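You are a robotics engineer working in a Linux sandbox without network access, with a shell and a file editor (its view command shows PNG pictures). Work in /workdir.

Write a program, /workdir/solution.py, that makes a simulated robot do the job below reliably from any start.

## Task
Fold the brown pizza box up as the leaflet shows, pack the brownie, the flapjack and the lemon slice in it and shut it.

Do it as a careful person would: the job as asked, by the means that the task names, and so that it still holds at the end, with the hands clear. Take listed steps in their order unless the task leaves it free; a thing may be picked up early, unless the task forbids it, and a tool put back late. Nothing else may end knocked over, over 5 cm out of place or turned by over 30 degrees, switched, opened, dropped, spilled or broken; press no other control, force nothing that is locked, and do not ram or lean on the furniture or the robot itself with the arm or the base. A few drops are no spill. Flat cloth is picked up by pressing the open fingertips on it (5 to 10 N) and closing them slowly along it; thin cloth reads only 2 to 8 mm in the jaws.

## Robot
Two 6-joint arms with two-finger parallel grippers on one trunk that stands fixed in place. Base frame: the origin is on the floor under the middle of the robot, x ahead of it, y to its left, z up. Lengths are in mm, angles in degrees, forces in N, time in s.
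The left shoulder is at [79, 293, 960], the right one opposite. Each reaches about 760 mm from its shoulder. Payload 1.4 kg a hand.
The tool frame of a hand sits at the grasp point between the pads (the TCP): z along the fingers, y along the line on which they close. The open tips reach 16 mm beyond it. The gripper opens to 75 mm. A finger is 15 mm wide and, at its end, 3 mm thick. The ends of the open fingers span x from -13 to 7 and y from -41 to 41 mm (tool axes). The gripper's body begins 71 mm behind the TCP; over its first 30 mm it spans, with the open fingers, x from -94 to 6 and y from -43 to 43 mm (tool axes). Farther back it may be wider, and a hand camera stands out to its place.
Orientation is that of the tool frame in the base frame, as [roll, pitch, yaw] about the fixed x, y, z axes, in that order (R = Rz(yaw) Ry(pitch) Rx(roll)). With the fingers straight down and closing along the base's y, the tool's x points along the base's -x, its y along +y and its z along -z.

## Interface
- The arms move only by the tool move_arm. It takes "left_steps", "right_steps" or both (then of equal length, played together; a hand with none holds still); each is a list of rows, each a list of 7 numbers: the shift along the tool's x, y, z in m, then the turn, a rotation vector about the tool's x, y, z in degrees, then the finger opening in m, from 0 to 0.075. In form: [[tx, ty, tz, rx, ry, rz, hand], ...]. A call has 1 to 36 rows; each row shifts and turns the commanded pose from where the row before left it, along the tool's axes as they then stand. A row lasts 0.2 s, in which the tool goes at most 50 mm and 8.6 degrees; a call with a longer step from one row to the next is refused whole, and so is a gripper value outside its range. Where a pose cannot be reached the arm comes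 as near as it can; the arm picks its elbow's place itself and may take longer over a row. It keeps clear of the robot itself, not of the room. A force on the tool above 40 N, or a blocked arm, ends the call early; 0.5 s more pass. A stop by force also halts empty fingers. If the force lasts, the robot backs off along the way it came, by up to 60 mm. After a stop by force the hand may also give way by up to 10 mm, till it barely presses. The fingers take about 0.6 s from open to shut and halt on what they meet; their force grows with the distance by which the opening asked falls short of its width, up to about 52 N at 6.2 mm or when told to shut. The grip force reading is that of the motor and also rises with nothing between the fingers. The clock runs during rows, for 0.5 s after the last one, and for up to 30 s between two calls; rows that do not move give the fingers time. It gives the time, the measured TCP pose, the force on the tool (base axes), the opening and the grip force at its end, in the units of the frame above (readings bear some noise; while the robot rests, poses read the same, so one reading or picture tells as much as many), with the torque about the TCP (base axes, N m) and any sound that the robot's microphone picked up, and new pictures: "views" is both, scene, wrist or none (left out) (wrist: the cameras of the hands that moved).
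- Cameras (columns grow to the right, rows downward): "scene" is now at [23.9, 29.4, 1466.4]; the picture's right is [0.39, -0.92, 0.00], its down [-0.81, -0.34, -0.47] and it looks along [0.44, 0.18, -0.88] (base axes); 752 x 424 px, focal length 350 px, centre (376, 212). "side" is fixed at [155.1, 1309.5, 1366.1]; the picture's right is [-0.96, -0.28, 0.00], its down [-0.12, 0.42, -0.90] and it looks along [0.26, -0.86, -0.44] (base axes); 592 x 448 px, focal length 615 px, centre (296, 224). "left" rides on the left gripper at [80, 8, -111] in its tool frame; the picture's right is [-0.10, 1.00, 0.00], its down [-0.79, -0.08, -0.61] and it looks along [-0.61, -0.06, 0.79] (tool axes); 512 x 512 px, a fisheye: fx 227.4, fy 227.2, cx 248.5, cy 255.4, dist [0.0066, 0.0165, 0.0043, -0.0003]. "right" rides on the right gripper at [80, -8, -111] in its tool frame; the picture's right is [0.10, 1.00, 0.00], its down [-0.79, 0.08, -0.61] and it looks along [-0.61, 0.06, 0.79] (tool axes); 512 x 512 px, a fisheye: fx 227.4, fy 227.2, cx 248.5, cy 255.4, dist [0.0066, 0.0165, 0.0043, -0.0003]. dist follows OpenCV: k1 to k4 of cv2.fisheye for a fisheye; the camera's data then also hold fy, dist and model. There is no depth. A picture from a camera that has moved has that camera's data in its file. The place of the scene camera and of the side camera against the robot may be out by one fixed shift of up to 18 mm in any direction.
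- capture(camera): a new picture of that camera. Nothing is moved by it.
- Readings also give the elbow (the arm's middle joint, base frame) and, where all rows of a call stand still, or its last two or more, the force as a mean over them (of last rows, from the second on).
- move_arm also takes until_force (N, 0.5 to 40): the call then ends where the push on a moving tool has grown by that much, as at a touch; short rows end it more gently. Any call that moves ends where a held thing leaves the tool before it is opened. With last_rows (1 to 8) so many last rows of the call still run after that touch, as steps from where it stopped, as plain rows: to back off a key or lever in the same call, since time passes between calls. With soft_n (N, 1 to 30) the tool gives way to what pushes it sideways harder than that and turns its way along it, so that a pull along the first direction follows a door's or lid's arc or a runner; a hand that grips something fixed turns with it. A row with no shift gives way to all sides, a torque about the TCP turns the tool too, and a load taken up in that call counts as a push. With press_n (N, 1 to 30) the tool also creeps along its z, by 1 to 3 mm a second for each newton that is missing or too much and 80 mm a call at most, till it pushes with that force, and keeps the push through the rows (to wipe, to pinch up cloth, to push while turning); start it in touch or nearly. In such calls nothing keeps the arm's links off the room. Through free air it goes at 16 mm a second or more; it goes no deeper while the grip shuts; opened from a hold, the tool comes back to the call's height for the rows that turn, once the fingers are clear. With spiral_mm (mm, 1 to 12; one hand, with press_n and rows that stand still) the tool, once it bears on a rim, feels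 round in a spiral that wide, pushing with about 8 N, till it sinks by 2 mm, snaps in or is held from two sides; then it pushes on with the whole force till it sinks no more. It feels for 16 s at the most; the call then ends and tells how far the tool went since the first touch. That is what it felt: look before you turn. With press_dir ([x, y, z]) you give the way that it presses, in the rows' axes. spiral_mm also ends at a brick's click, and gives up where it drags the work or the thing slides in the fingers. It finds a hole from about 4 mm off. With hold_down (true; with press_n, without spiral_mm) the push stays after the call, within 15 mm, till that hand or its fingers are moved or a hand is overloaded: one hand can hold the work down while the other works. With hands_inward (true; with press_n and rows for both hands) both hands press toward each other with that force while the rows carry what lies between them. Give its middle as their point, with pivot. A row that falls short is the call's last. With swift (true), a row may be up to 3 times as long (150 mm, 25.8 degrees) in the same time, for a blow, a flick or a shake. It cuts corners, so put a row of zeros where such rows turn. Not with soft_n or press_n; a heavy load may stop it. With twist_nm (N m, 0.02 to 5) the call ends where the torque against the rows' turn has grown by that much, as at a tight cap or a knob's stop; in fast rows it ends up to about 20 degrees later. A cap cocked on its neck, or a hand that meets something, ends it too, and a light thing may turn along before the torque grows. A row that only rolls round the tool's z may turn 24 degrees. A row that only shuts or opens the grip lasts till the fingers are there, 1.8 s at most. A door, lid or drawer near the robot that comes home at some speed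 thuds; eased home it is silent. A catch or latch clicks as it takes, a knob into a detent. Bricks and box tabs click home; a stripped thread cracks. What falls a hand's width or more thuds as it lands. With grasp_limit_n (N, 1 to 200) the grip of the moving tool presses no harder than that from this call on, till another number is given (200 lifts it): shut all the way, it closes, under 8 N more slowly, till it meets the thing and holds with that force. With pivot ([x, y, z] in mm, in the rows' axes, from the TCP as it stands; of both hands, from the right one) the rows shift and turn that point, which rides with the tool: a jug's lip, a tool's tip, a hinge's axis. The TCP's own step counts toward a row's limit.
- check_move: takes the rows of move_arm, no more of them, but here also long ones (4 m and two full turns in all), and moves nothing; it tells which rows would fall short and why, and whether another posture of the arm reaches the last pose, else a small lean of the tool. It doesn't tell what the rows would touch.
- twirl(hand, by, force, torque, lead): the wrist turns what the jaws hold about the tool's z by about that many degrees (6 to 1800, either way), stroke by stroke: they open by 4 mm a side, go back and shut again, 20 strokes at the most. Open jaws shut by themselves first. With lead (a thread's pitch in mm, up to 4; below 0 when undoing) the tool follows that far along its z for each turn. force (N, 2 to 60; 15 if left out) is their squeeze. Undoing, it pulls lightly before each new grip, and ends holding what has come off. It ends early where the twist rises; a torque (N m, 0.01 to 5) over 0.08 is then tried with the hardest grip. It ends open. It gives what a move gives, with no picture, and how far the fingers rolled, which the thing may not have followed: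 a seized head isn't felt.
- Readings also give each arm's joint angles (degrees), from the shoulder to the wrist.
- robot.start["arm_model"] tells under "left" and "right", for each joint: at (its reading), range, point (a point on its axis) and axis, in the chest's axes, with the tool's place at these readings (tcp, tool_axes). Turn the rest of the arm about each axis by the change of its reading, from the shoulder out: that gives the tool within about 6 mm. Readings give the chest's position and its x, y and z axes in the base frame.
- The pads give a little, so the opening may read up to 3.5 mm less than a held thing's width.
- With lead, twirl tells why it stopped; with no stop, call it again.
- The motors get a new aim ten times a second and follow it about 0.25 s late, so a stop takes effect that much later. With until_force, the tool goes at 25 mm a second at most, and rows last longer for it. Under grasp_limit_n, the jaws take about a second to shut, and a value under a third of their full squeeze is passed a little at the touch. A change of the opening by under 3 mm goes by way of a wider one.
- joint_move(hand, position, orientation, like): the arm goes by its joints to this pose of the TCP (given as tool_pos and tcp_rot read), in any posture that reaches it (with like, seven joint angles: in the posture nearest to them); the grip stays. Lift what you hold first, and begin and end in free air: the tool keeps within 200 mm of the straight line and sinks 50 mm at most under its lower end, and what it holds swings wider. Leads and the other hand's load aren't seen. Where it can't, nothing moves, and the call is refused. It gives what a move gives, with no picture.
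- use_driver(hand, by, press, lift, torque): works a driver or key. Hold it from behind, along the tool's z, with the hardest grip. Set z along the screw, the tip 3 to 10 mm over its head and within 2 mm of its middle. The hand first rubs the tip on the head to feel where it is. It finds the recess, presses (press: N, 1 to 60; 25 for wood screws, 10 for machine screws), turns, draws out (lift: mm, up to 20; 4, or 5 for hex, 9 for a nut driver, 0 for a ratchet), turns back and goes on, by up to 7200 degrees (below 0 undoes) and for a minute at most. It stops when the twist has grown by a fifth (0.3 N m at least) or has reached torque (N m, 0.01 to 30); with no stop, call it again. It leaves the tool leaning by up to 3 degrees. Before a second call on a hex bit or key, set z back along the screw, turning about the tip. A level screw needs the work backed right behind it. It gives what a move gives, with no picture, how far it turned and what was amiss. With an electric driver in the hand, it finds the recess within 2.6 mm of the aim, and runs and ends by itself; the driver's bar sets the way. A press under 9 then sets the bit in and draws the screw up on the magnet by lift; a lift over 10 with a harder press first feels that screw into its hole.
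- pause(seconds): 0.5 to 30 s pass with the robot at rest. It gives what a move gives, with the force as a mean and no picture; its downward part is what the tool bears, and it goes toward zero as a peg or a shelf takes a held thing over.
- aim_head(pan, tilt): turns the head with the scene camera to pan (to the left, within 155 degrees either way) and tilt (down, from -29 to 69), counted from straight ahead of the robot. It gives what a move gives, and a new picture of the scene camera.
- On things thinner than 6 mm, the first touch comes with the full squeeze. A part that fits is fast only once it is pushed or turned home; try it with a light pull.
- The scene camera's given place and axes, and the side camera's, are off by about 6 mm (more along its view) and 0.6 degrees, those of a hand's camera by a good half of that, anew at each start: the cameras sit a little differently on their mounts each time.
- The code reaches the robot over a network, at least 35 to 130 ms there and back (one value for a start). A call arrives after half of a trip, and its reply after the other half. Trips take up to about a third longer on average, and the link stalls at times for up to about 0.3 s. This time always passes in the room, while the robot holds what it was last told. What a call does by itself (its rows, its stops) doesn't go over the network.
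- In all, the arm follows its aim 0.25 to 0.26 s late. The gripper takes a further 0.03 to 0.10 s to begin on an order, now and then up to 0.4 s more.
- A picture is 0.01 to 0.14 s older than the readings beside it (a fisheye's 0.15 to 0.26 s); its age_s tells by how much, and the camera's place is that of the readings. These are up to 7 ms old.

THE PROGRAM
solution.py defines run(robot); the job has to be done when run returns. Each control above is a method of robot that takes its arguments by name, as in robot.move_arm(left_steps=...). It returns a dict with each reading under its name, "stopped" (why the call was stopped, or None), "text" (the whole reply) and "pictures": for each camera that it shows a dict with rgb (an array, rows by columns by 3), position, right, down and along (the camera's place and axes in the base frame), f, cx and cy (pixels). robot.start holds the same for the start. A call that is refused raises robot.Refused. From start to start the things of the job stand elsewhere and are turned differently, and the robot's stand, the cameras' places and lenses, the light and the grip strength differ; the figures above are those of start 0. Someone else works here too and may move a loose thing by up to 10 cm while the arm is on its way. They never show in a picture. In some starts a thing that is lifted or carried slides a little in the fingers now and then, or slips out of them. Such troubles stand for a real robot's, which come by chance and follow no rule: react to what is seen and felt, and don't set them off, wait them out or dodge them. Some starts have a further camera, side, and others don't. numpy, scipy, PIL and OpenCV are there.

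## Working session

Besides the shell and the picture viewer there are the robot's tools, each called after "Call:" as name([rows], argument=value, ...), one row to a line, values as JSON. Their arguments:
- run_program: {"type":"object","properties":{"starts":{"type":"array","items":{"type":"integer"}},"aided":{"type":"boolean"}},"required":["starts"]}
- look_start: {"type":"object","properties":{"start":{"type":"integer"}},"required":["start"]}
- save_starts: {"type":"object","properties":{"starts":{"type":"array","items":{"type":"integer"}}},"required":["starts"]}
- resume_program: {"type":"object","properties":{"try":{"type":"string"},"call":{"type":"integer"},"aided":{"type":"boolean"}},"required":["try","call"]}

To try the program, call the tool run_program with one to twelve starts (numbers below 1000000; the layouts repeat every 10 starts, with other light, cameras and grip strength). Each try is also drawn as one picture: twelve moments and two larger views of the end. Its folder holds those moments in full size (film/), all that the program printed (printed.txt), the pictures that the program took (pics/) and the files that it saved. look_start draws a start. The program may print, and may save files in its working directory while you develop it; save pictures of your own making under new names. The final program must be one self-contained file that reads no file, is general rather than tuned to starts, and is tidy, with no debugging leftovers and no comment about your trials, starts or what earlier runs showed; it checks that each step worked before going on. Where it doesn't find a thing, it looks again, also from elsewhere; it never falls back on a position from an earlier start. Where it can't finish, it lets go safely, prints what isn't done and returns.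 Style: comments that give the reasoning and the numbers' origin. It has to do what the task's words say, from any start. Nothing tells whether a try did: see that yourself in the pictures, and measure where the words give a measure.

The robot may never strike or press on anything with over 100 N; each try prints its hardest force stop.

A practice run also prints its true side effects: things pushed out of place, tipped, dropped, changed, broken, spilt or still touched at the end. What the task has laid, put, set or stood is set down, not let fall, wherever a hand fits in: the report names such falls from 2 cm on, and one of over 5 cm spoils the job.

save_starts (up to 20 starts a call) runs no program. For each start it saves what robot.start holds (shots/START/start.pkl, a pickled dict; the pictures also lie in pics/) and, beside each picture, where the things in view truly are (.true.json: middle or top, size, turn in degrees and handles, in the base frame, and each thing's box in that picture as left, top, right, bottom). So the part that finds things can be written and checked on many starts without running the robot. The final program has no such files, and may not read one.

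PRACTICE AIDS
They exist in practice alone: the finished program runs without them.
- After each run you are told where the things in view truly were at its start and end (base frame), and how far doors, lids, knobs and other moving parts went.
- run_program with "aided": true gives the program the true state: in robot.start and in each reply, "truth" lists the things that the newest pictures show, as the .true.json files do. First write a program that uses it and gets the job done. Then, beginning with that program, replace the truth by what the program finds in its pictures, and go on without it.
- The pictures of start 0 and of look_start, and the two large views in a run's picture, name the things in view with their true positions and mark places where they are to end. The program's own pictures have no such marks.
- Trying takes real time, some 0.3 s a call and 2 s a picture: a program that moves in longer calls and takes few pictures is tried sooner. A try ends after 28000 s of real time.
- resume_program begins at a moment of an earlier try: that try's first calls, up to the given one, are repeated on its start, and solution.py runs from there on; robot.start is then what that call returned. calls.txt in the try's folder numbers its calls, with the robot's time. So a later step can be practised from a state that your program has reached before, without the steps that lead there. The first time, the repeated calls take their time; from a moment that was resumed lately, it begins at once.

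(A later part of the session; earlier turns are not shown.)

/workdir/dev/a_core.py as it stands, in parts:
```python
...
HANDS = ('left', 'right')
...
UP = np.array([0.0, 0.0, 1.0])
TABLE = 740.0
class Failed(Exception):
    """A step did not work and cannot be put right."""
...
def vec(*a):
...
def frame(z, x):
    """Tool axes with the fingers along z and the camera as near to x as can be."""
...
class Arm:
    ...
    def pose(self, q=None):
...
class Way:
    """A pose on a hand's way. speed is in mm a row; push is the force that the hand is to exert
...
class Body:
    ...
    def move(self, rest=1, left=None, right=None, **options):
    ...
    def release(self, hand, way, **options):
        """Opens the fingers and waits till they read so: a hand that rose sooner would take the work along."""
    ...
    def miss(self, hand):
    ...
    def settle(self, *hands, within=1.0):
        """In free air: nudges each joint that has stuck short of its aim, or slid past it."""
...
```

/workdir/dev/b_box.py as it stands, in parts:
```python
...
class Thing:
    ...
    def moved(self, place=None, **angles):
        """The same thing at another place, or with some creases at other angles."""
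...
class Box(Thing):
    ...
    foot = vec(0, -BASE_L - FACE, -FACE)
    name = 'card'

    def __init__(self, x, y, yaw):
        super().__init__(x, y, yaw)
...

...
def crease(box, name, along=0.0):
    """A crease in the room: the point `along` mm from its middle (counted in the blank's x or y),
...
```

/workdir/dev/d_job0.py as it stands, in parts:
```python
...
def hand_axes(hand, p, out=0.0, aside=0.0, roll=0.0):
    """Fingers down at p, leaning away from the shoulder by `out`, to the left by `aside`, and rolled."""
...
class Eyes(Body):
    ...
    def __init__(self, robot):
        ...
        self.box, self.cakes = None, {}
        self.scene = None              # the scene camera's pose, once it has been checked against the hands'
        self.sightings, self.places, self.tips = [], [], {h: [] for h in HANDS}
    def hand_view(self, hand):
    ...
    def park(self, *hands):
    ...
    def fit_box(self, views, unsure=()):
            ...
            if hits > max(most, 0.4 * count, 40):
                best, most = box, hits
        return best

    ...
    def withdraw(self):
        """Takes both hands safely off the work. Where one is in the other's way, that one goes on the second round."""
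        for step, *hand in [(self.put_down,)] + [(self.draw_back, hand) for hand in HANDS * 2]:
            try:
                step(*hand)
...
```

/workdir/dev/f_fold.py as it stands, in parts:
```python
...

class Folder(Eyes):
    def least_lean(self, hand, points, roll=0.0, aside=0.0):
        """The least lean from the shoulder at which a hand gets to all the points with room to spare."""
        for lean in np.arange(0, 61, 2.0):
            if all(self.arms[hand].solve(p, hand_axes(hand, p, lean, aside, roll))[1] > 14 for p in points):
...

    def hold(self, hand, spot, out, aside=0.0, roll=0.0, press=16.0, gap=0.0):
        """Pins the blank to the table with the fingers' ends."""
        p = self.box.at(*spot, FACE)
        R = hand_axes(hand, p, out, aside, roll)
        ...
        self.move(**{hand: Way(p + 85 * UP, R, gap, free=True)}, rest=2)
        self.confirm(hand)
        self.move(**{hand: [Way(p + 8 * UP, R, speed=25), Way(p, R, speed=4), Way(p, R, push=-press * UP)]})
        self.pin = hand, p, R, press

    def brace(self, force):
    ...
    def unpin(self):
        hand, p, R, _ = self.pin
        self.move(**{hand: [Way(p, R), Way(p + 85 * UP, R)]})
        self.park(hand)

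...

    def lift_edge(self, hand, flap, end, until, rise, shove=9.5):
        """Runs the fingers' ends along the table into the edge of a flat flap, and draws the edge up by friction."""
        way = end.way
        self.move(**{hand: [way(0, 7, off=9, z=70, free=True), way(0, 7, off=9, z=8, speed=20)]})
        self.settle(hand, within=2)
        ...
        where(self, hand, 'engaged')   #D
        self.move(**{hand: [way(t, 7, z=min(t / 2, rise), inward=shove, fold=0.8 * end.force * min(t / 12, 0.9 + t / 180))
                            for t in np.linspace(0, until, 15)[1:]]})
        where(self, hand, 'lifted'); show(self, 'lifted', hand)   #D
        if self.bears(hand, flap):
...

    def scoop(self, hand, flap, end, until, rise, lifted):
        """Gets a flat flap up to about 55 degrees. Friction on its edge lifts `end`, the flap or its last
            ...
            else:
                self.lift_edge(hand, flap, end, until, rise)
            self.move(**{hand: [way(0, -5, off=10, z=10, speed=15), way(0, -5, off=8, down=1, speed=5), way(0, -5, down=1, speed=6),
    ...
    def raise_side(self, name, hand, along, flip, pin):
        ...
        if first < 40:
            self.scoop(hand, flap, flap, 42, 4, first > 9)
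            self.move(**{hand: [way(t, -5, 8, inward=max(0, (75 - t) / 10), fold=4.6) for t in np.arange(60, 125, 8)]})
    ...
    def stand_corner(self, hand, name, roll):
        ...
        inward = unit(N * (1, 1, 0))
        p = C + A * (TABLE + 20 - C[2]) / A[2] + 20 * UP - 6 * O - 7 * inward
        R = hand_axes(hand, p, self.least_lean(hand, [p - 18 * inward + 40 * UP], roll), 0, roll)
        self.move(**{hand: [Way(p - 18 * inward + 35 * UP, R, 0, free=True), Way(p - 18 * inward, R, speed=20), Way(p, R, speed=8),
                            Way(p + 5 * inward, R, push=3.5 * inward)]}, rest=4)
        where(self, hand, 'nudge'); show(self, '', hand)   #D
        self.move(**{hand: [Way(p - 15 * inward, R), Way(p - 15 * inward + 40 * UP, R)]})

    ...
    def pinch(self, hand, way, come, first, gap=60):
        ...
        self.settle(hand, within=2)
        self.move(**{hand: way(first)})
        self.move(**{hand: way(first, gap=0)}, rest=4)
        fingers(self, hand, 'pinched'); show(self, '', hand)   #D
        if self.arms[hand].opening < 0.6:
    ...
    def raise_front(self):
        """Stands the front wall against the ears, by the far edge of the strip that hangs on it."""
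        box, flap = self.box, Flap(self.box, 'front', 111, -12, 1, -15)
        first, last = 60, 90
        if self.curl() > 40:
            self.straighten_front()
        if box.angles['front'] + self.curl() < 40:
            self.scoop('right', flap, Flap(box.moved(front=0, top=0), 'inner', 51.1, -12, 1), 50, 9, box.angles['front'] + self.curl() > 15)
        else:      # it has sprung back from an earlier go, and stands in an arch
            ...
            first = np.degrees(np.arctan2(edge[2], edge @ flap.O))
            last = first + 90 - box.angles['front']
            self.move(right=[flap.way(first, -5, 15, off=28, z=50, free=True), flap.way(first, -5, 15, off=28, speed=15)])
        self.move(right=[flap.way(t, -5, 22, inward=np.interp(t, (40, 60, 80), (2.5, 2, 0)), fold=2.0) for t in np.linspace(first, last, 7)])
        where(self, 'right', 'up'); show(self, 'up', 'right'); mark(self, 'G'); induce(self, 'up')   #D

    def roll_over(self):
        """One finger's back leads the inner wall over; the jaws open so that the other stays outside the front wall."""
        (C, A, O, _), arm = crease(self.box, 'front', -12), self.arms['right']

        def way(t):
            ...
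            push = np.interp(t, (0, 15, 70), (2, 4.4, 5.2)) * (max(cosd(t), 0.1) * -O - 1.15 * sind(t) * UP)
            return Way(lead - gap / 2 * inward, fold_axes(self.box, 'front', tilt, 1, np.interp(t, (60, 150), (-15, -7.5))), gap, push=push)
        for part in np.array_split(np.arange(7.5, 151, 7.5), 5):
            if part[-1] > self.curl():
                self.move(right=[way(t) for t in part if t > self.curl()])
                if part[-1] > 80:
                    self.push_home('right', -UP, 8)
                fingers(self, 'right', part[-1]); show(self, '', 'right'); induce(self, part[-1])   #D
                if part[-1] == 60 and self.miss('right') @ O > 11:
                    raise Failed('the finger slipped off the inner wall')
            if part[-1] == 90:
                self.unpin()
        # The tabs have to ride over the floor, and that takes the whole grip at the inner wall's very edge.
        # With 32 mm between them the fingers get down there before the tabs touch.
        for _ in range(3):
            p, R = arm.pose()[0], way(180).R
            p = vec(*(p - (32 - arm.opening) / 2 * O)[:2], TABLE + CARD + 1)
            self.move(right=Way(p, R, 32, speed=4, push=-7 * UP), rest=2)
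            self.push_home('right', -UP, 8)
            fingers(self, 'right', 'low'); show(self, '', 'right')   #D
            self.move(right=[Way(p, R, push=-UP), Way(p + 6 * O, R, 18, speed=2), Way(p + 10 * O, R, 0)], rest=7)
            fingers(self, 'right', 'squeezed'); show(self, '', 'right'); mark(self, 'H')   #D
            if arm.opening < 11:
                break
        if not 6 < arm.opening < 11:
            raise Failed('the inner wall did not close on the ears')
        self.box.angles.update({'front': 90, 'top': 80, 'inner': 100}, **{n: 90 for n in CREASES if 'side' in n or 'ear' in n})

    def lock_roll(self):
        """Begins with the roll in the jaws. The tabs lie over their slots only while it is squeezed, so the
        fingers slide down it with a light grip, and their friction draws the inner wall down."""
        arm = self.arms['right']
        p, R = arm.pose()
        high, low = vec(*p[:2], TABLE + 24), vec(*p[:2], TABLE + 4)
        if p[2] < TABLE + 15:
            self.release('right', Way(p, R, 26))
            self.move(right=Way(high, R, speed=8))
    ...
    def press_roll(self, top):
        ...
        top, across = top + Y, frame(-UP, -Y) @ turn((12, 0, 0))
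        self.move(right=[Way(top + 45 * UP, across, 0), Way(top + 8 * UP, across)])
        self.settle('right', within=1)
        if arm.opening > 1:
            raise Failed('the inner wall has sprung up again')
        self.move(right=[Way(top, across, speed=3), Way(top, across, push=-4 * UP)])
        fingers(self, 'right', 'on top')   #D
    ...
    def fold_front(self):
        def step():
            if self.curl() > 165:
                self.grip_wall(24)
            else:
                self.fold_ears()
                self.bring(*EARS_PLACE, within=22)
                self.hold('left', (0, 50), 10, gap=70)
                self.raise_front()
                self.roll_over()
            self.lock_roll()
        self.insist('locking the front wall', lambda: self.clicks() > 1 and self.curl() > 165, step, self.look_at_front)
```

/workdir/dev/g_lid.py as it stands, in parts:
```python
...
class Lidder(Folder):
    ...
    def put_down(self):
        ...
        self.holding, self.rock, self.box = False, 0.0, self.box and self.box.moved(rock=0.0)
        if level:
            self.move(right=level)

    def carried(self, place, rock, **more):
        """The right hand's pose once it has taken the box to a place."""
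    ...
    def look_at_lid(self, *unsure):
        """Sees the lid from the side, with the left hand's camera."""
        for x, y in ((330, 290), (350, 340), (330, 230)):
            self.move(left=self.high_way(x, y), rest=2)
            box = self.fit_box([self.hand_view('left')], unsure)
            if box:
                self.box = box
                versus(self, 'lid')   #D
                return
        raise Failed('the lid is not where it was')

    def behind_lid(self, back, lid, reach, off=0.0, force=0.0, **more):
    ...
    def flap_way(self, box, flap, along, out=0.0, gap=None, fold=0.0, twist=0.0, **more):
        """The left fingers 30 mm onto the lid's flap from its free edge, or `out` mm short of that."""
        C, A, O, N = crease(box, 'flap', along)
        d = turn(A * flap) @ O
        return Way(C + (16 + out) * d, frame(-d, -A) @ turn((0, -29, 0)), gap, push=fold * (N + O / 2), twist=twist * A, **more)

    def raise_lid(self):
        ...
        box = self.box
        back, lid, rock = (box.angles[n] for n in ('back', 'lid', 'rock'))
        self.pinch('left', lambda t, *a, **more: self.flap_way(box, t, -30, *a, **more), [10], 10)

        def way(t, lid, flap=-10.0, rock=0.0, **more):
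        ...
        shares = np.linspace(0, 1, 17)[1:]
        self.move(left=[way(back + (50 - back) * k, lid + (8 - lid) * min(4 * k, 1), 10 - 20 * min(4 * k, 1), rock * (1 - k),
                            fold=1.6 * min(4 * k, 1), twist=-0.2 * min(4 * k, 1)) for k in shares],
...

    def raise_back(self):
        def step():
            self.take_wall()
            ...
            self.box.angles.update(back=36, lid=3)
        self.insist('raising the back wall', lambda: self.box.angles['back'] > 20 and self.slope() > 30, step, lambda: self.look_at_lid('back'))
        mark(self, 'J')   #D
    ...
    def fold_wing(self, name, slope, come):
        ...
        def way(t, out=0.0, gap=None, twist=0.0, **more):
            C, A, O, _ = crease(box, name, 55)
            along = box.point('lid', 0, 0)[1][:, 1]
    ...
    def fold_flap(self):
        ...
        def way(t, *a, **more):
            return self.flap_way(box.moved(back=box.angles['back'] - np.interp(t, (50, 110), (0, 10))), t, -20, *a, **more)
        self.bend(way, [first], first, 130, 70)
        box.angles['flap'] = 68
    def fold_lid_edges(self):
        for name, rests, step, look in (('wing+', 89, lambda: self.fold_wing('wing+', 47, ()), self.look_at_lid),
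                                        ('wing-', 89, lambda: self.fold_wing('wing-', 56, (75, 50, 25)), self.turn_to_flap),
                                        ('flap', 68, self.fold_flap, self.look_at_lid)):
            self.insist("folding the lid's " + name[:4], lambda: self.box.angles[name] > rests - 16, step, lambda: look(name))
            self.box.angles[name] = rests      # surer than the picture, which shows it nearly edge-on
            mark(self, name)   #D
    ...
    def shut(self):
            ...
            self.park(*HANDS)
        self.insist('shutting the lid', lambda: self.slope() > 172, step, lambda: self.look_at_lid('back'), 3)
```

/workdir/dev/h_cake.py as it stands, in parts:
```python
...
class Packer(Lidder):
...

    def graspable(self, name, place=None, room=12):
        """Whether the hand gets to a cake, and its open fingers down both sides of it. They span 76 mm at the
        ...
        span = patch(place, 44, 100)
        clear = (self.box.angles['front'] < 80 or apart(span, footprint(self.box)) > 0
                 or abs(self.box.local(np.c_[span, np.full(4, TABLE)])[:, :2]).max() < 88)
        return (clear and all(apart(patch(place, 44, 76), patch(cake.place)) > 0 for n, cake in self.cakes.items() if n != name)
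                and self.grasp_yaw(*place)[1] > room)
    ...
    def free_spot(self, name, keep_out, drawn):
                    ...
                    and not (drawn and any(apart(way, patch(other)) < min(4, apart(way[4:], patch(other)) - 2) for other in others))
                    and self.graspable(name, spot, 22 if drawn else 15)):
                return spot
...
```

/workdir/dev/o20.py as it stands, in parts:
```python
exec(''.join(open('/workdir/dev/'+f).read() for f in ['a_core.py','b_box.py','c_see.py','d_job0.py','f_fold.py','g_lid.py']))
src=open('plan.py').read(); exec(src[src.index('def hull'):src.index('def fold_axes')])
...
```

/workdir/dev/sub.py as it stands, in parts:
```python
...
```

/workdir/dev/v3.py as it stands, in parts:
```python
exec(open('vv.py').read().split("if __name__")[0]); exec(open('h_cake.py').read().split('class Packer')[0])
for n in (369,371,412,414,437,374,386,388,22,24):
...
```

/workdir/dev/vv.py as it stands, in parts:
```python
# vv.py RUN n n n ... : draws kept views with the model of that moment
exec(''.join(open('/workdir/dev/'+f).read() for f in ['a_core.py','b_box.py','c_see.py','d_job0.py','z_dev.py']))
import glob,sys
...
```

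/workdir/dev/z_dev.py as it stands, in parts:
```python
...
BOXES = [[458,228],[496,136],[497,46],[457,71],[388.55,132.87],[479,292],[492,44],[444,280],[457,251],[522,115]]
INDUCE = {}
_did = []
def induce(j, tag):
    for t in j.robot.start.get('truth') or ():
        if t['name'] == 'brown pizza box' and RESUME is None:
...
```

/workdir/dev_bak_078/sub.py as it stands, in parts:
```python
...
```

```bash
cd /workdir; ./lg 078_start65 200 | awk '/MARK M call/,0' | grep -vE 'settle|fit|cake [a-z ]+ 0' | sed -E 's/front 90.*(back [-0-9])/\1/' | cut -c1-140 | head -40;  ./lg 078_start65 200 | grep -E 'found|clear' | head -20; cat dev/dry | head -80
```

```text
== MARK M call 355 t 845.7
V 357 hover flapjack [349.6 -231.9 -0.8] err [-0.6 -1.5 -0.2]
 362 round r at [-175. -201.5 5.3] miss [-0.6 -0.5 -1.2] F [0.8 0.7 -2.3] gap 63.8
 363 cake grip 12.2 gap 39.9 tips [-181.8 -220.3 5.6] [-166.6 -183.4 5.7] F [0.9 0.7 -1.3]
 confirm [-0.6 -0.2 0.] [-0.6 -0.2 0.] [297, 297, 303]
 slid -14
 371 laid grip 12.1 gap 39.9 tips [-21.2 13.4 5.9] [-20.9 53.3 5.6] F [0.4 -1.2 3.6]
V 377 look [424.1 20.4 22.1] err [-1.2 -0.7 -0.3] back 29/29 lid 4/ flap 68/69 side+ 90/89 fe+ 90/90 be+ 90/88 wing+ 89/ side- 90/89 fe- 90/
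V 378 inside flapjack [397.8 76. 18.1] err [-1.2 2.1 -0.3]
V 380 hover lemon slice [525.3 -168.6 -32.7] err [-0.4 -5.4 -1.1]
 384 round r at [16. -203.7 7.2] miss [0.3 -0.4 0.6] F [-0.2 -0.8 2.5] gap 63.8
 385 cake grip 15.4 gap 39.8 tips [-0.2 -215.1 6.8] [32.2 -192. 6.6] F [-1.1 -0.4 3.]
 confirm [0.6 -0.7 -0.5] [0.6 -0.7 -0.5] [302, 302, 303]
 slid -16
 393 laid grip 15.4 gap 39.8 tips [-21.3 -57.5 7.7] [-21. -17.7 7.6] F [1.4 0.3 5.8]
V 399 look [424.7 20.6 22.2] err [-0.6 -0.5 -0.2] back 30/29 lid 4/ flap 68/69 side+ 90/89 fe+ 90/90 be+ 90/88 wing+ 89/ side- 90/89 fe- 90/
V 400 inside flapjack [398.4 76.3 18.] err [-0.6 2.4 -0.4]
V 400 inside lemon slice [437.2 -28. 23.6] err [3.5 -1.1 -0.8]
V 402 hover brownie [403.5 -150.1 -4.8] err [-1.1 -2. -1.2]
 406 drawn r at [-77.4 -152.4 19.9] miss [1.5 -0.4 0.4] F [-4.8 0.8 5.9] gap 0
V 409 look [424.1 21.6 22.] err [-1.3 0.5 -0.4] back 30/29 lid 4/ flap 68/69 side+ 90/89 fe+ 90/90 be+ 90/88 wing+ 89/ side- 90/89 fe- 90/90
V 410 inside flapjack [397.8 77.1 18.1] err [-1.2 3.2 -0.3]
V 410 inside lemon slice [435.7 -27.3 23.6] err [2. -0.5 -0.9]
V 412 found brownie [407. -146.4 -5.6] err [-3.5 0.6 -2.1]
V 414 hover brownie [409.4 -149.3 -4.8] err [-1.1 -2.2 -1.2]
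 418 drawn r at [-80.6 -153.7 20.] miss [-2.2 -0.3 0.4] F [2.9 2.2 6.2] gap 0
V 421 look [424.4 22.1 22.1] err [-0.9 1. -0.3] back 30/29 lid 4/ flap 68/69 side+ 90/89 fe+ 90/90 be+ 90/88 wing+ 89/ side- 90/89 fe- 90/90
V 422 inside flapjack [398.1 77.7 18.] err [-0.8 3.8 -0.5]
V 422 inside lemon slice [436.1 -26.6 23.6] err [2.4 0.3 -0.9]
V 424 found brownie [407. -146.5 -5.6] err [-3.6 0.6 -2.]
V 426 hover brownie [409.3 -149.5 -4.8] err [-1.2 -2.4 -1.2]
 430 drawn r at [-80.4 -154.1 19.8] miss [-1.4 -0.4 0.3] F [2.4 1.5 6.9] gap 0
V 433 look [424. 21.5 22.] err [-1.3 0.5 -0.4] back 29/29 lid 5/ flap 68/69 side+ 90/89 fe+ 90/90 be+ 90/88 wing+ 89/ side- 90/89 fe- 90/90 
V 434 inside flapjack [397.8 77. 17.9] err [-1.1 3.2 -0.5]
V 434 inside lemon slice [435.6 -27.2 23.5] err [1.9 -0.4 -0.9]
V 436 found brownie [406.9 -146.6 -5.7] err [-2.7 0.4 -2.1]
V 438 hover brownie [409.4 -149.4 -5.] err [-0.1 -2.4 -1.4]
 444 drawn r at [-81. -154.6 19.8] miss [-2.8 -1.2 0.2] F [0.4 0.3 6.7] gap 0.1
V 447 look [424.2 21.7 22.] err [-1.1 0.6 -0.4] back 29/29 lid 5/ flap 68/69 side+ 90/89 fe+ 90/90 be+ 90/88 wing+ 89/ side- 90/89 fe- 90/90
V 448 inside flapjack [398. 77.3 17.9] err [-1. 3.4 -0.5]
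V 22 found brownie [407.5 -146.7 -4.6] err [-1.2 -0.9 -1.7]
V 22 found flapjack [393.5 -21.1 -52.6] err [-0.8 -1.1 1.3]
V 22 found lemon slice [526.3 -37.9 -21.3] err [-0.3 -0.4 -2.4]
clear [flapjack, lemon slice] [(flapjack, False, array([352., -230., 0.])), (lemon slice, True, array([522. , -170. , -21.3]))]
V 42 found brownie [407.4 -146.6 -4.5] err [-1.2 -0.9 -1.6]
V 42 found flapjack [354.6 -230.8 -0.7] err [-0.7 -2. -0.8]
V 42 found lemon slice [526. -38.5 -21.1] err [-0.6 -1.1 -2.2]
clear [lemon slice] [(lemon slice, True, array([522. , -170. , -21.1]))]
V 52 found brownie [407.8 -146.7 -4.5] err [-0.8 -1. -1.6]
V 52 found flapjack [354.5 -230.8 -0.8] err [-0.7 -2.1 -0.9]
V 52 found lemon slice [530. -160. -33.8] err [0. -0.6 -2.9]
clear [] []
V 355 found brownie [401.5 -147.5 -5.4] err [-3. 0.6 -1.8]
V 355 found flapjack [346.7 -230.3 -1.4] err [-3.4 0.2 -0.8]
V 355 found lemon slice [523. -162.8 -34.5] err [-2.6 0.4 -2.9]
V 412 found brownie [407. -146.4 -5.6] err [-3.5 0.6 -2.1]
V 424 found brownie [407. -146.5 -5.6] err [-3.6 0.6 -2.]
V 436 found brownie [406.9 -146.6 -5.7] err [-2.7 0.4 -2.1]
V 450 found brownie [406.8 -146.5 -5.6] err [-2.8 0.6 -2.]
V 463 found brownie [406.7 -146.5 -5.6] err [-2.8 0.6 -2.1]
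#!/usr/bin/env python3
# dry [layouts]: runs solution.py against a robot that is always where it was aimed, with perfect eyes
import sys,os,pickle,json,traceback; sys.path.insert(0,'/workdir'); os.chdir('/workdir/tmp')
import solution as S, numpy as np
S.RESUME=None
for n in ('keep','versus','gauge','mark','where','fingers','show','induce'): setattr(S,n,lambda *a,**k:None)
def LOG(*a):
    if a and isinstance(a[0],str) and (a[0].startswith('!!') or 'Error' in a[0] or 'Failed' in a[0]): print(*a)
S.LOG=LOG
G=dict(S.__dict__); src=open('/workdir/dev/plan.py').read(); exec(src[src.index('def hull'):src.index('def fold_axes')]+src[src.index('def plate'):src.index('def path_balls')],G)
EDGE=[295,332,295,247,243,292,285,238,285,290]; END=[-360,-365,-464,-465,-360,-262,-415,-320,-350,-368]
def here(): return ' '.join([f'{f.name}:{f.lineno}' for f in traceback.extract_stack() if 'solution' in f.filename and f.name not in('move','orders','step','<dictcomp>','<lambda>','insist')][-2:])
def fs(): return {f.name for f in traceback.extract_stack()}
low={}; cur={}
def note(k,v,*more):
    if v<low.get(k,(99,))[0]: low[k]=(round(v),'L%d'%cur['L'],*more)
def call(self,name,**a):
    self.robot.n+=1
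    for h,arm in self.arms.items():
        arm.q=arm.aim_q+S.PLAY*arm.way; arm.opening=arm.gap
        if arm.gap==0: arm.opening=40 if fs()&{'lift','set_down','bring_over','lay'} else 0 if 'press_roll' in fs() else 8 if h=='right' and fs()&{'grip_wall','roll_over','lock_roll','carry'} else 2
    self.heard+=' click' if 'press_roll' in here() else ''
    return {**cur['st'],'stopped':None}
S.Body.call=call
o=S.Arm.order
def order(self,p,R,push):
    r=self.solve(p,R)[1]
    if r<12: note((self.hand,here()),r,p.round(),self.solve(p,R)[0].round())
    out=o(self,p,R,push)
    P,A,tcp,ax=S.links(self.hand,self.aim_q); J=np.c_[np.cross(A,(tcp-P)/1000),A]
    f=np.linalg.norm(np.linalg.solve(J,self.way*S.vec(.5,1.4,1.3,1,.9,.7)*S.STIFF+J@push)[:3])
    if f>PH: note(('phantom',self.hand,here()),-f,p.round(),self.aim_q.round())
    H=G['hull'](self.gap); z=(p+H[:,:3]@R.T)[:,2]-H[:,3]-S.TABLE
    k=np.argmin(np.where(H[:,2]<-40,z,99))
    if z[k]<25: note(('table',self.hand,here()),z[k],H[k],p.round())
    return out
PH=float(os.environ.get('PH',33))
S.Arm.order=order
op=S.Body.play
def play(self,orders,*a,**k):
    for i in range(0,max(len(o) for o in orders.values()),2):
        B={}
        for h,arm in self.arms.items():
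            q,g=orders[h][min(i,len(orders[h])-1)] if h in orders else (arm.told,arm.gap)
            _,_,p,R=S.links(h,q); B[h]=G['balls'](h,p+R@S.TIP,R,g)[0]
        for tag,v,lim in (('apart',G['apart'](B['left'],B['right']),42),('plate',min(G['plate'](b[:27]) for b in B.values()),36)):
            if v<lim: note((tag,here()),v,'row',i)
    return op(self,orders,*a,**k)
S.Body.play=play
E=S.Eyes
class V:
    def coloured(s,n): return None
    def pixels(s,P): return P
S.sample=lambda im,P: 1.*(np.arange(len(P))<29)
E.hand_view=E.scene_view=lambda *a:V()
E.seen_in=lambda s,v:s.box
def survey(self,postures):
    self.park(*S.HANDS); self.box=self.box or S.Box(*cur['T']['brown pizza box']); self.edge,self.end=EDGE[cur['L']],END[cur['L']]
    for hand,s in S.SIDE.items():
        for x,y,z,out,aside,roll in postures: self.move(**{hand:self.look_way(hand,self.box.at(0,0,z)+(x,s*y,0),out,s*aside,s*roll)})
        p,R=self.arms[hand].aim; self.move(**{hand:[S.Way(p+40*S.UP,R),self.park_way(hand)]})
E.survey=survey
def fit_box(self,views,unsure=(),**k):
    for n in unsure:
        if n=='front': pass
        if 'ear' in n: self.box.angles[n]=88
    return self.box
E.fit_box=fit_box
S.Folder.bears=lambda *a:True
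def cake_in(self,view,cake,*a,**k): 
    c=cake.moved(cur['T'][cake.name]); return c
S.Packer.cake_in=cake_in
for fn in ('draw','lift','let_go','shove'):
    def wrap(fn=fn,f=getattr(S.Packer,fn)):
        def g(self,*a,**k):
            if fn=='let_go': p,R=self.arms['right'].aim; cur['T'][cur['held']]=S.vec(p[0]-12*R[0,0],p[1]-12*R[1,0],np.degrees(np.arctan2(R[1,0],R[0,0]))%180); cur['moves']+=' %s>%d,%d'%(cur['held'][0],p[0],p[1])
            r=f(self,*a,**k)
            if fn=='draw': cur['T'][a[0]][:2]=a[1][:2]; cur['moves']+=' %s~%d,%d'%(a[0][0],*a[1][:2])
            if fn=='shove': cur['T'][a[0]][:2]=self.box.at(-8,a[1],0)[:2]
            if fn=='lift': cur['held']=a[0]
```

```bash
cd /workdir/dev; cat > /tmp/ed2.py <<'EOF'
from sub import sub
sub('f_fold.py',
("""    def hold(self, hand, spot, out, aside=0.0, roll=0.0, press=16.0, gap=0.0):
        \"\"\"Pins the blank to the table with the fingers' ends.\"\"\"
""", """    def hold(self, hand, spot, out, aside=0.0, roll=0.0, press=16.0, gap=0.0, loose=True):
        \"\"\"Pins the blank to the table with the fingers' ends.\"\"\"
"""),
("""        self.confirm(hand)
        self.move(**{hand: [Way(p + 8 * UP, R, speed=25), Way(p, R, speed=4), Way(p, R, push=-press * UP)]})
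        self.pin = hand, p, R, press
""", """        if loose:
            self.confirm(hand)
        self.pin = hand, p, R, press
        self.move(**{hand: [Way(p + 8 * UP, R, speed=25), Way(p, R, speed=4), Way(p, R, push=-press * UP)]})
"""),
("""        hand, p, R, _ = self.pin
        self.move(**{hand: [Way(p, R), Way(p + 85 * UP, R)]})
""", """        (hand, p, R, _), self.pin = self.pin, None
        self.move(**{hand: [Way(p, R), Way(p + 85 * UP, R)]})
"""),
("""    def lift_edge(self, hand, flap, end, until, rise, shove=9.5):
        \"\"\"Runs the fingers' ends along the table into the edge of a flat flap, and draws the edge up by friction.\"\"\"
        way = end.way
""", """    def lift_edge(self, hand, flap, end, until, rise, least, shove=9.5):
        \"\"\"Runs the fingers' ends along the table into the edge of a flat flap, and draws the edge up by friction:
        as if to the angle `until`, and on from there till the soft arm has really got to the angle `least`.\"\"\"
        way = end.way

        def up(t):
            return way(t, 7, z=min(t / 2, rise), inward=shove, fold=0.8 * end.force * min(t / 12, 0.9 + t / 180))
"""),
("""        self.move(**{hand: [way(t, 7, z=min(t / 2, rise), inward=shove, fold=0.8 * end.force * min(t / 12, 0.9 + t / 180))
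                            for t in np.linspace(0, until, 15)[1:]]})
""", """        self.move(**{hand: [up(t) for t in np.linspace(0, until, 15)[1:]]})
        for t in range(until + 3, until + 16, 3):
            tip = self.arms[hand].pose()[0] - end.C
            if np.degrees(np.arctan2(tip[2], tip @ end.O)) < least:
                where(self, hand, 'more')   #D
                self.move(**{hand: up(t)})
"""),
("    def scoop(self, hand, flap, end, until, rise, lifted):", "    def scoop(self, hand, flap, end, lift, lifted):"),
("self.lift_edge(hand, flap, end, until, rise)", "self.lift_edge(hand, flap, end, *lift)"),
("self.scoop(hand, flap, flap, 42, 4, first > 9)", "self.scoop(hand, flap, flap, (42, 4, 0), first > 9)"),
("""'inner', 51.1, -12, 1), 50, 9, box""", """'inner', 51.1, -12, 1), (50, 9, 55), box"""),
("""        p = C + A * (TABLE + 20 - C[2]) / A[2] + 20 * UP - 6 * O - 7 * inward
        R = hand_axes(hand, p, self.least_lean(hand, [p - 18 * inward + 40 * UP], roll), 0, roll)
        self.move(**{hand: [Way(p - 18 * inward + 35 * UP, R, 0, free=True), Way(p - 18 * inward, R, speed=20), Way(p, R, speed=8),
""", """        p = C + A * (TABLE + 20 - C[2]) / A[2] + 16 * UP - 6 * O - 7 * inward
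        R = hand_axes(hand, p, self.least_lean(hand, [p - 35 * inward + 45 * UP, p + 45 * UP], roll), 0, roll)
        # The fingers come down 35 mm outside, which clears a side that has been pushed down to 50 degrees.
        self.move(**{hand: [Way(p - 35 * inward + 40 * UP, R, 0, free=True), Way(p - 35 * inward, R, speed=15), Way(p, R, speed=8),
"""),
("Way(p - 15 * inward + 40 * UP, R)]})", "Way(p - 15 * inward + 45 * UP, R)]})"),
("""        self.move(**{hand: way(first)})
        self.move(**{hand: way(first, gap=0)}, rest=4)
""", """        self.move(**{hand: [way(first, 14, speed=20), way(first, speed=4)]})      # a fast hand would overshoot by 5 mm
        self.move(**{hand: way(first, gap=0)}, rest=4)
"""),
("""        \"\"\"Stands the front wall against the ears, by the far edge of the strip that hangs on it.\"\"\"
""", """        \"\"\"Stands the front wall against the ears, by the far edge of the strip that hangs on it.
        Returns how far the strip then leans over.\"\"\"
"""),
("""        first, last = 60, 90
""", """        first, last, lean = 60, 90, 0
"""),
("""            last = first + 90 - box.angles['front']
""", """            last, lean = first + 90 - box.angles['front'], self.curl()
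"""),
("""mark(self, 'G'); induce(self, 'up')   #D

    def roll_over(self):
""", """mark(self, 'G'); induce(self, 'up')   #D
        return lean

    def roll_over(self, first):
"""),
("(-15, -7.5))), gap, push=push)", "(-15, -7.5))), gap, 6, push)"),
("""            if part[-1] > self.curl():
                self.move(right=[way(t) for t in part if t > self.curl()])
""", """            if part[-1] > first:
                self.move(right=[way(t) for t in part if t > first])
"""),
("""                if part[-1] == 60 and self.miss('right') @ O > 11:
""", """                if part[-1] == 60 and max(self.miss('right') @ O, -self.miss('right')[2]) > 11:
"""),
("""            if part[-1] == 90:
                self.unpin()
""", """            if part[-1] == 90:      # from here on the box is to centre itself in the jaws
                self.astride = True
                self.unpin()
"""),
("""        p, R = arm.pose()
        high, low = vec(*p[:2], TABLE + 24), vec(*p[:2], TABLE + 4)
        if p[2] < TABLE + 15:
            self.release('right', Way(p, R, 26))
            self.move(right=Way(high, R, speed=8))
            self.move(right=Way(high, R, 0), rest=4)
        fingers(self, 'right', 'high'); show(self, '', 'right', True)   #D
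        # The grip is eased in two steps, so that the hand does not drop.
        for goal, grip in ((high, 200), (high, 20), (low, 16)):
            if goal is high or self.clicks() < 2:
                self.move(right=Way(goal, R, push=-18 * UP, speed=4), rest=5, grasp_limit_n=grip)
                fingers(self, 'right', 'slid'); show(self, '', 'right', True)   #D
        self.move(right=Way(arm.pose()[0], R), rest=2)
        p, R = arm.pose()
        self.release('right', Way(p, R, 45), grasp_limit_n=200)
        self.move(right=Way(vec(*p[:2], TABLE + 103), R))
        show(self, 'open', 'right', True)   #D
        if self.clicks() < 2:
            self.press_roll(vec(*p[:2], TABLE + 58))
        self.park('right')
""", """        (p, R), self.astride = arm.pose(), True
        high, low = vec(*p[:2], TABLE + 24), vec(*p[:2], TABLE + 4)
        self.hold('left', (0, 60), 10, press=10, loose=False)      # or the light box would rise with the fingers
        for _ in range(2):
            if arm.pose()[0][2] < TABLE + 15:
                self.release('right', Way(arm.pose()[0], R, 26), grasp_limit_n=200)
                self.move(right=Way(high, R, speed=8, push=UP))
                self.move(right=Way(high, R, 0), rest=4)
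            fingers(self, 'right', 'high'); show(self, '', 'right', True); induce(self, 'high')   #D
            # The grip is eased in two steps, so that the hand does not drop.
            for goal, grip in ((high, 200), (high, 20), (low, 16)):
                if goal is high or self.clicks() < 2:
                    self.move(right=Way(goal, R, push=-18 * UP, speed=4), rest=5, grasp_limit_n=grip)
                    fingers(self, 'right', 'slid'); show(self, '', 'right', True)   #D
            self.move(right=Way(arm.pose()[0], R), rest=2)
            if self.clicks() > 1:
                break
        self.unpin()
        self.leave_roll()
        show(self, 'open', 'right', True)   #D
        return vec(*p[:2], TABLE + 58)

    def leave_roll(self):
        \"\"\"The outer finger stays near the wall and the inner one swings wide. Between narrower jaws, an inner
        wall that springs up again would wedge, and the hand would take the box along.\"\"\"
        arm, self.astride = self.arms['right'], False
        (p, R), gap = arm.pose(), max(arm.opening, 22)
        self.release('right', Way(p, R, gap), grasp_limit_n=200)
        p = p + (75 - gap) / 2 * self.box.R[:, 1] + 4 * UP
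        self.release('right', Way(p, R, 75, speed=6))
        self.move(right=Way(vec(*p[:2], TABLE + 125), R, speed=20))

    def put_down(self):
        if self.astride:
            self.leave_roll()
"""),
("""        self.move(right=[Way(top + 45 * UP, across, 0), Way(top + 8 * UP, across)])
        self.settle('right', within=1)
        if arm.opening > 1:
            raise Failed('the inner wall has sprung up again')
""", """        self.move(right=[Way(top + 65 * UP, across, 0), Way(top + 8 * UP, across, speed=20)])
        self.settle('right', within=1)
"""),
("""                self.grip_wall(24)
            else:
""", """                self.grip_wall(24)
                top = self.lock_roll()
                if self.clicks() < 2:
                    self.press_roll(top)
            else:
"""),
("""                self.raise_front()
                self.roll_over()
            self.lock_roll()
""", """                self.roll_over(self.raise_front())
                self.lock_roll()
            self.park('right')
"""),
("""class Folder(Eyes):
""", """class Folder(Eyes):
    astride = False      # whether the right fingers have the unlocked roll between them

"""),
)
sub('d_job0.py',
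("""        self.scene = None              # the scene""", """        self.pin = None                # the hand that holds the box down, its pose and its force
        self.scene = None              # the scene"""),
("""        for step, *hand in [(self.put_down,)] + [(self.draw_back, hand) for hand in HANDS * 2]:
""", """        hands = HANDS[::-1] if self.pin and self.pin[0] == HANDS[0] else HANDS      # one that holds the box down goes last
        self.pin = None
        for step, *hand in [(self.put_down,)] + [(self.draw_back, hand) for hand in hands * 2]:
"""),
("""                best, most = box, hits
""", """                best, most, box.sure = box, hits, hits / count
"""),
)
sub('b_box.py',
("""    name = 'card'
""", """    name = 'card'
    sure = 0.0      # the share of its outline that had edges under it when it was last seen
"""))
sub('g_lid.py',
("""        if level:
            self.move(right=level)
""", """        if level:
            self.move(right=level)
        super().put_down()
"""),
("""        \"\"\"Sees the lid from the side, with the left hand's camera.\"\"\"
        for x, y in ((330, 290), (350, 340), (330, 230)):
            self.move(left=self.high_way(x, y), rest=2)
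            box = self.fit_box([self.hand_view('left')], unsure)
            if box:
                self.box = box
                versus(self, 'lid')   #D
                return
        raise Failed('the lid is not where it was')
""", """        \"\"\"Sees the lid from the side, with the left hand's camera. If less than two thirds of the outline
        fit, the back wall may have sunk: all its angles are tried, and then other places to look from.\"\"\"
        def fits():
            for x, y in ((330, 290), (350, 340), (330, 230)):
                self.move(left=self.high_way(x, y), rest=2)
                view = self.hand_view('left')
                yield self.fit_box([view], unsure)
                if 'back' not in unsure:
                    yield self.fit_box([view], ('back', *unsure))
        boxes = []
        for box in filter(None, fits()):
            boxes.append(box)
            if box.sure > 2 / 3:
                break
        if not boxes:
            raise Failed('the lid is not where it was')
        self.box = max(boxes, key=lambda box: box.sure)
        versus(self, 'lid')   #D
"""),
("""        \"\"\"The left fingers 30 mm onto the lid's flap from its free edge, or `out` mm short of that.\"\"\"
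""", """        \"\"\"The left fingers on the lid's flap from its free edge, or `out` mm short of that. They end 20 mm
        from its crease: any nearer, the inner one would wedge against the lid once the flap is folded.\"\"\"
"""),
("C + (16 + out) * d, frame(-d, -A)", "C + (20 + out) * d, frame(-d, -A)"),
("""        back, lid, rock = (box.angles[n] for n in ('back', 'lid', 'rock'))
        self.pinch('left', lambda t, *a, **more: self.flap_way(box, t, -30, *a, **more), [10], 10)
""", """        back, lid, flap, rock = (box.angles[n] for n in ('back', 'lid', 'flap', 'rock'))
        self.pinch('left', lambda t, *a, **more: self.flap_way(box, t, -30, *a, **more), [flap + 10], flap + 10)
"""),
("10 - 20 * min(4 * k, 1), rock", "flap + 10 - (flap + 20) * min(4 * k, 1), rock"),
("""    def raise_back(self):
""", """    def lid_stands(self):
        \"\"\"Let go, the upright wall springs back to 30 or 40 degrees. From under 15, a push would only bend the lid.\"\"\"
        return self.box.angles['back'] > 15 and self.slope() > 30

    def raise_back(self):
        unsure = ('back', 'flap') if self.box.angles['flap'] > 10 else ('back',)

"""),
("""lambda: self.box.angles['back'] > 20 and self.slope() > 30, step, lambda: self.look_at_lid('back'))""",
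 """self.lid_stands, step, lambda: self.look_at_lid(*unsure))"""),
("crease(box, name, 55)", "crease(box, name, 51)"),
("""        for name, rests, step, look in (""", """        for name, rests, fold, look in ("""),
("""            self.insist("folding the lid's " + name[:4], lambda: self.box.angles[name] > rests - 16, step, lambda: look(name))
""", """            def folded():
                return self.box.angles[name] > rests - 16

            def step():
                self.raise_back()
                if not folded():
                    fold()
            self.insist("folding the lid's " + name[:4], lambda: folded() and self.lid_stands(), step, lambda: look(name))
"""),
("lambda: self.slope() > 172, step,", "lambda: self.slope() > 172 and self.box.sure > 0.75, step,"),
("""            return self.flap_way(box.moved(back=box.angles['back'] - np.interp(t, (50, 110), (0, 10))), t, -20, *a, **more)
""", """            if not a and deep: a = (-15,)   #D
            return self.flap_way(box.moved(back=box.angles['back'] - np.interp(t, (50, 110), (0, 10))), t, -20, *a, **more)
        deep = induced(self, 'deep')   #D
"""),
)
sub('h_cake.py',
("def graspable(self, name, place=None, room=12):", "def graspable(self, name, place=None, room=12, spare=0):"),
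("""        clear = (self.box.angles['front'] < 80 or apart(span, footprint(self.box)) > 0
""", """        clear = (self.box.angles['front'] < 80 or apart(span, footprint(self.box)) > spare
"""),
("patch(cake.place)) > 0 for n, cake in self.cakes.items() if n != name)", "patch(cake.place)) > spare for n, cake in self.cakes.items() if n != name)"),
("and self.graspable(name, spot, 22 if drawn else 15)):", "and self.graspable(name, spot, *((22, 12) if drawn else (15, 0)))):"),
("""        that there is room for the next. One that is drawn keeps its turn and needs a free way.\"\"\"""",
 """        that there is room for the next. One that is drawn keeps its turn, needs a free way, and gets
        12 mm to spare, as it lags the fingers.\"\"\""""),
)
sub('z_dev.py',
("""def induce(j, tag):
""", """def induced(j, tag):
    try: induce(j, tag)
    except Failed: LOG('!! INDUCED', tag); return True
def induce(j, tag):
"""))
EOF
PYTHONPATH=. python3 /tmp/ed2.py && sed -i "s/'show','induce')/'show','induce','induced')/; s/    return self.box\$/    self.box.sure=1; return self.box/" dry && sed -n 80,120p dry; cd ..; ./mkall; cd dev; time ./dry
```

```text
            if fn=='lift': cur['held']=a[0]
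            return r
        setattr(S.Packer,fn,g)
    wrap()
BOX=[[458,228,-3.8],[496,136,1.7],[497,46,16.7],[457,71,22.4],[388.55,132.87,-11.05],[479,292,21],[492,44,18],[444,280,12],[457,251,-16.4],[522,115,9.3]]
for L in map(int,sys.argv[1:] or range(10)):
    T={}
    for k in (L,L+10):
        for f in ('scene','right','left'): T.update({t['name']:S.vec(*t['centre'][:2],t['yaw']) for t in json.load(open(f'/workdir/shots/{k}/pics/000_{f}.true.json'))['things'] if t['name'] in S.CAKES})
    T['brown pizza box']=BOX[L]
    cur.update(L=L,T=T,moves='',st=pickle.load(open(f'/workdir/shots/{L}/start.pkl','rb')))
    class Rb: start=cur['st']; Refused=KeyError
    S.run(Rb()); print(L,cur['moves'],flush=True)
for k,v in low.items(): print(*k,*v)
The box is folded, packed and shut.
0  f>330,-272 b>391,42 f>418,-24 l~530,-200 l>402,15
The box is folded, packed and shut.
1  b>391,42 f>418,-24 l~537,-210 l>402,15
The box is folded, packed and shut.
2  f>391,42 b>418,-24 l~530,-280 l>402,15
The box is folded, packed and shut.
3  f>391,42 l>418,-24 b~342,-270 b>402,15
The box is folded, packed and shut.
4  f>391,42 b>418,-24 l~518,-170 l>402,15
The box is folded, packed and shut.
5  f>345,-230 l~527,-180 f>391,42 l>418,-24 b~407,-170 b>402,15
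The box is folded, packed and shut.
6  b>391,42 f>418,-24 l~540,-240 l>402,15
The box is folded, packed and shut.
7  b>273,-242 l>343,-242 l>391,42 b>418,-24 f~513,-160 f>402,15
The box is folded, packed and shut.
8  f~480,-170 f>320,-192 b>391,42 f>418,-24 l~520,-160 l>402,15
The box is folded, packed and shut.
9  b>325,-242 b>391,42 f~525,-170 f>418,-24 l~525,-200 l>402,15
right attempt:992 get_ready:911 6 L8 [392. 120. 891.] [ 55.  52.  47.  62. 110.  47.]
phantom right attempt:992 get_ready:911 -40 L0 [397. 103. 891.] [ 54.  52.  46.  65. 110.  48.]
apart attempt:992 push_ear:1226 32 L9 row 20
apart attempt:992 push_ear:1229 39 L9 row 0
apart lock_roll:1367 hold:1092 16 L4 row 4
apart lock_roll:1370 release:267 20 L8 row 0
apart attempt:992 lock_roll:1371 25 L1 row 0
apart attempt:992 lock_roll:1372 26 L8 row 0
apart attempt:992 lock_roll:1377 21 L0 row 4
apart attempt:992 lock_roll:1379 20 L0 row 4
apart lock_roll:1382 unpin:1101 14 L0 row 4
right lock_roll:1383 leave_roll:1395 4 L5 [400.  44. 865.] [44. 56. 44. 75. 95. 46.]
right attempt:992 park:828 8 L5 [424.  -5. 881.] [37. 51. 49. 75. 95. 42.]
phantom right attempt:992 park:828 -37 L5 [424.  -5. 881.] [37. 51. 49. 75. 95. 42.]
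left bend:1581 pinch:1271 7 L9 [477. 387. 997.] [-27.  37.  55.  81.  48. -27.]
left fold_wing:1603 bend:1589 9 L0 [ 249.   97. 1026.] [47.  1. 89. 79. 90.  2.]
phantom right lock_roll:1383 leave_roll:1395 -42 L5 [400.  44. 865.] [44. 56. 44. 75. 95. 46.]
right get_ready:908 park:828 8 L6 [ 236. -486.  990.] [-41.   3.  95.  80.  91. -34.]
plate attempt:992 slide:1073 32 L4 row 8
right attempt:992 place_blank:1200 12 L4 [372. 159. 901.] [ 64.  50.  53.  54. 102. -57.]
right withdraw:984 draw_back:976 9 L8 [ 457. -177.  951.] [11. 31. 67. 79. 90. 84.]
left get_ready:908 park:828 5 L9 [290. 117. 996.] [33. 12. 84. 83. 89. 36.]
real	0m45.712s
user	0m45.076s
sys	0m0.153s
```

```bash
cd /workdir/dev; cat > /tmp/ed3.py <<'EOF'
from sub import sub
sub('f_fold.py',
("self.hold('left', (0, 60), 10, press=10, loose=False)", "self.hold('left', (0, 62), 10, -18, press=10, loose=False)"),
("""        self.move(right=Way(vec(*p[:2], TABLE + 125), R, speed=20))
""", """        self.move(right=Way(vec(*p[:2], TABLE + 115) - 35 * self.box.R[:, 0], R, speed=20))
"""))
EOF
PYTHONPATH=. python3 /tmp/ed3.py; cd ..; ./mkall; cd dev; ./dry 2>&1 | grep -v '^The box\|^[0-9] '
```

```text
right attempt:992 get_ready:911 6 L8 [392. 120. 891.] [ 55.  52.  47.  62. 110.  47.]
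phantom right attempt:992 get_ready:911 -40 L0 [397. 103. 891.] [ 54.  52.  46.  65. 110.  48.]
apart attempt:992 push_ear:1226 32 L9 row 20
apart attempt:992 push_ear:1229 39 L9 row 0
left bend:1581 pinch:1271 7 L9 [477. 387. 997.] [-27.  37.  55.  81.  48. -27.]
left fold_wing:1603 bend:1589 9 L0 [ 249.   97. 1026.] [47.  1. 89. 79. 90.  2.]
right get_ready:908 park:828 8 L6 [ 236. -486.  990.] [-41.   3.  95.  80.  91. -34.]
plate attempt:992 slide:1073 32 L4 row 8
right attempt:992 place_blank:1200 12 L4 [372. 159. 901.] [ 64.  50.  53.  54. 102. -57.]
right withdraw:984 draw_back:976 9 L8 [ 457. -177.  951.] [11. 31. 67. 79. 90. 84.]
left get_ready:908 park:828 5 L9 [290. 117. 996.] [33. 12. 84. 83. 89. 36.]
```

```bash
cd /workdir/dev; sed -i "s/^INDUCE = {}/INDUCE = {0: 'deep', 9: 'deep', 2: 'high', 3: 120, 1: 30}/" z_dev.py; cd ..; ./mkall; cp -r dev dev_bak_080
```

```text
(no output)
```

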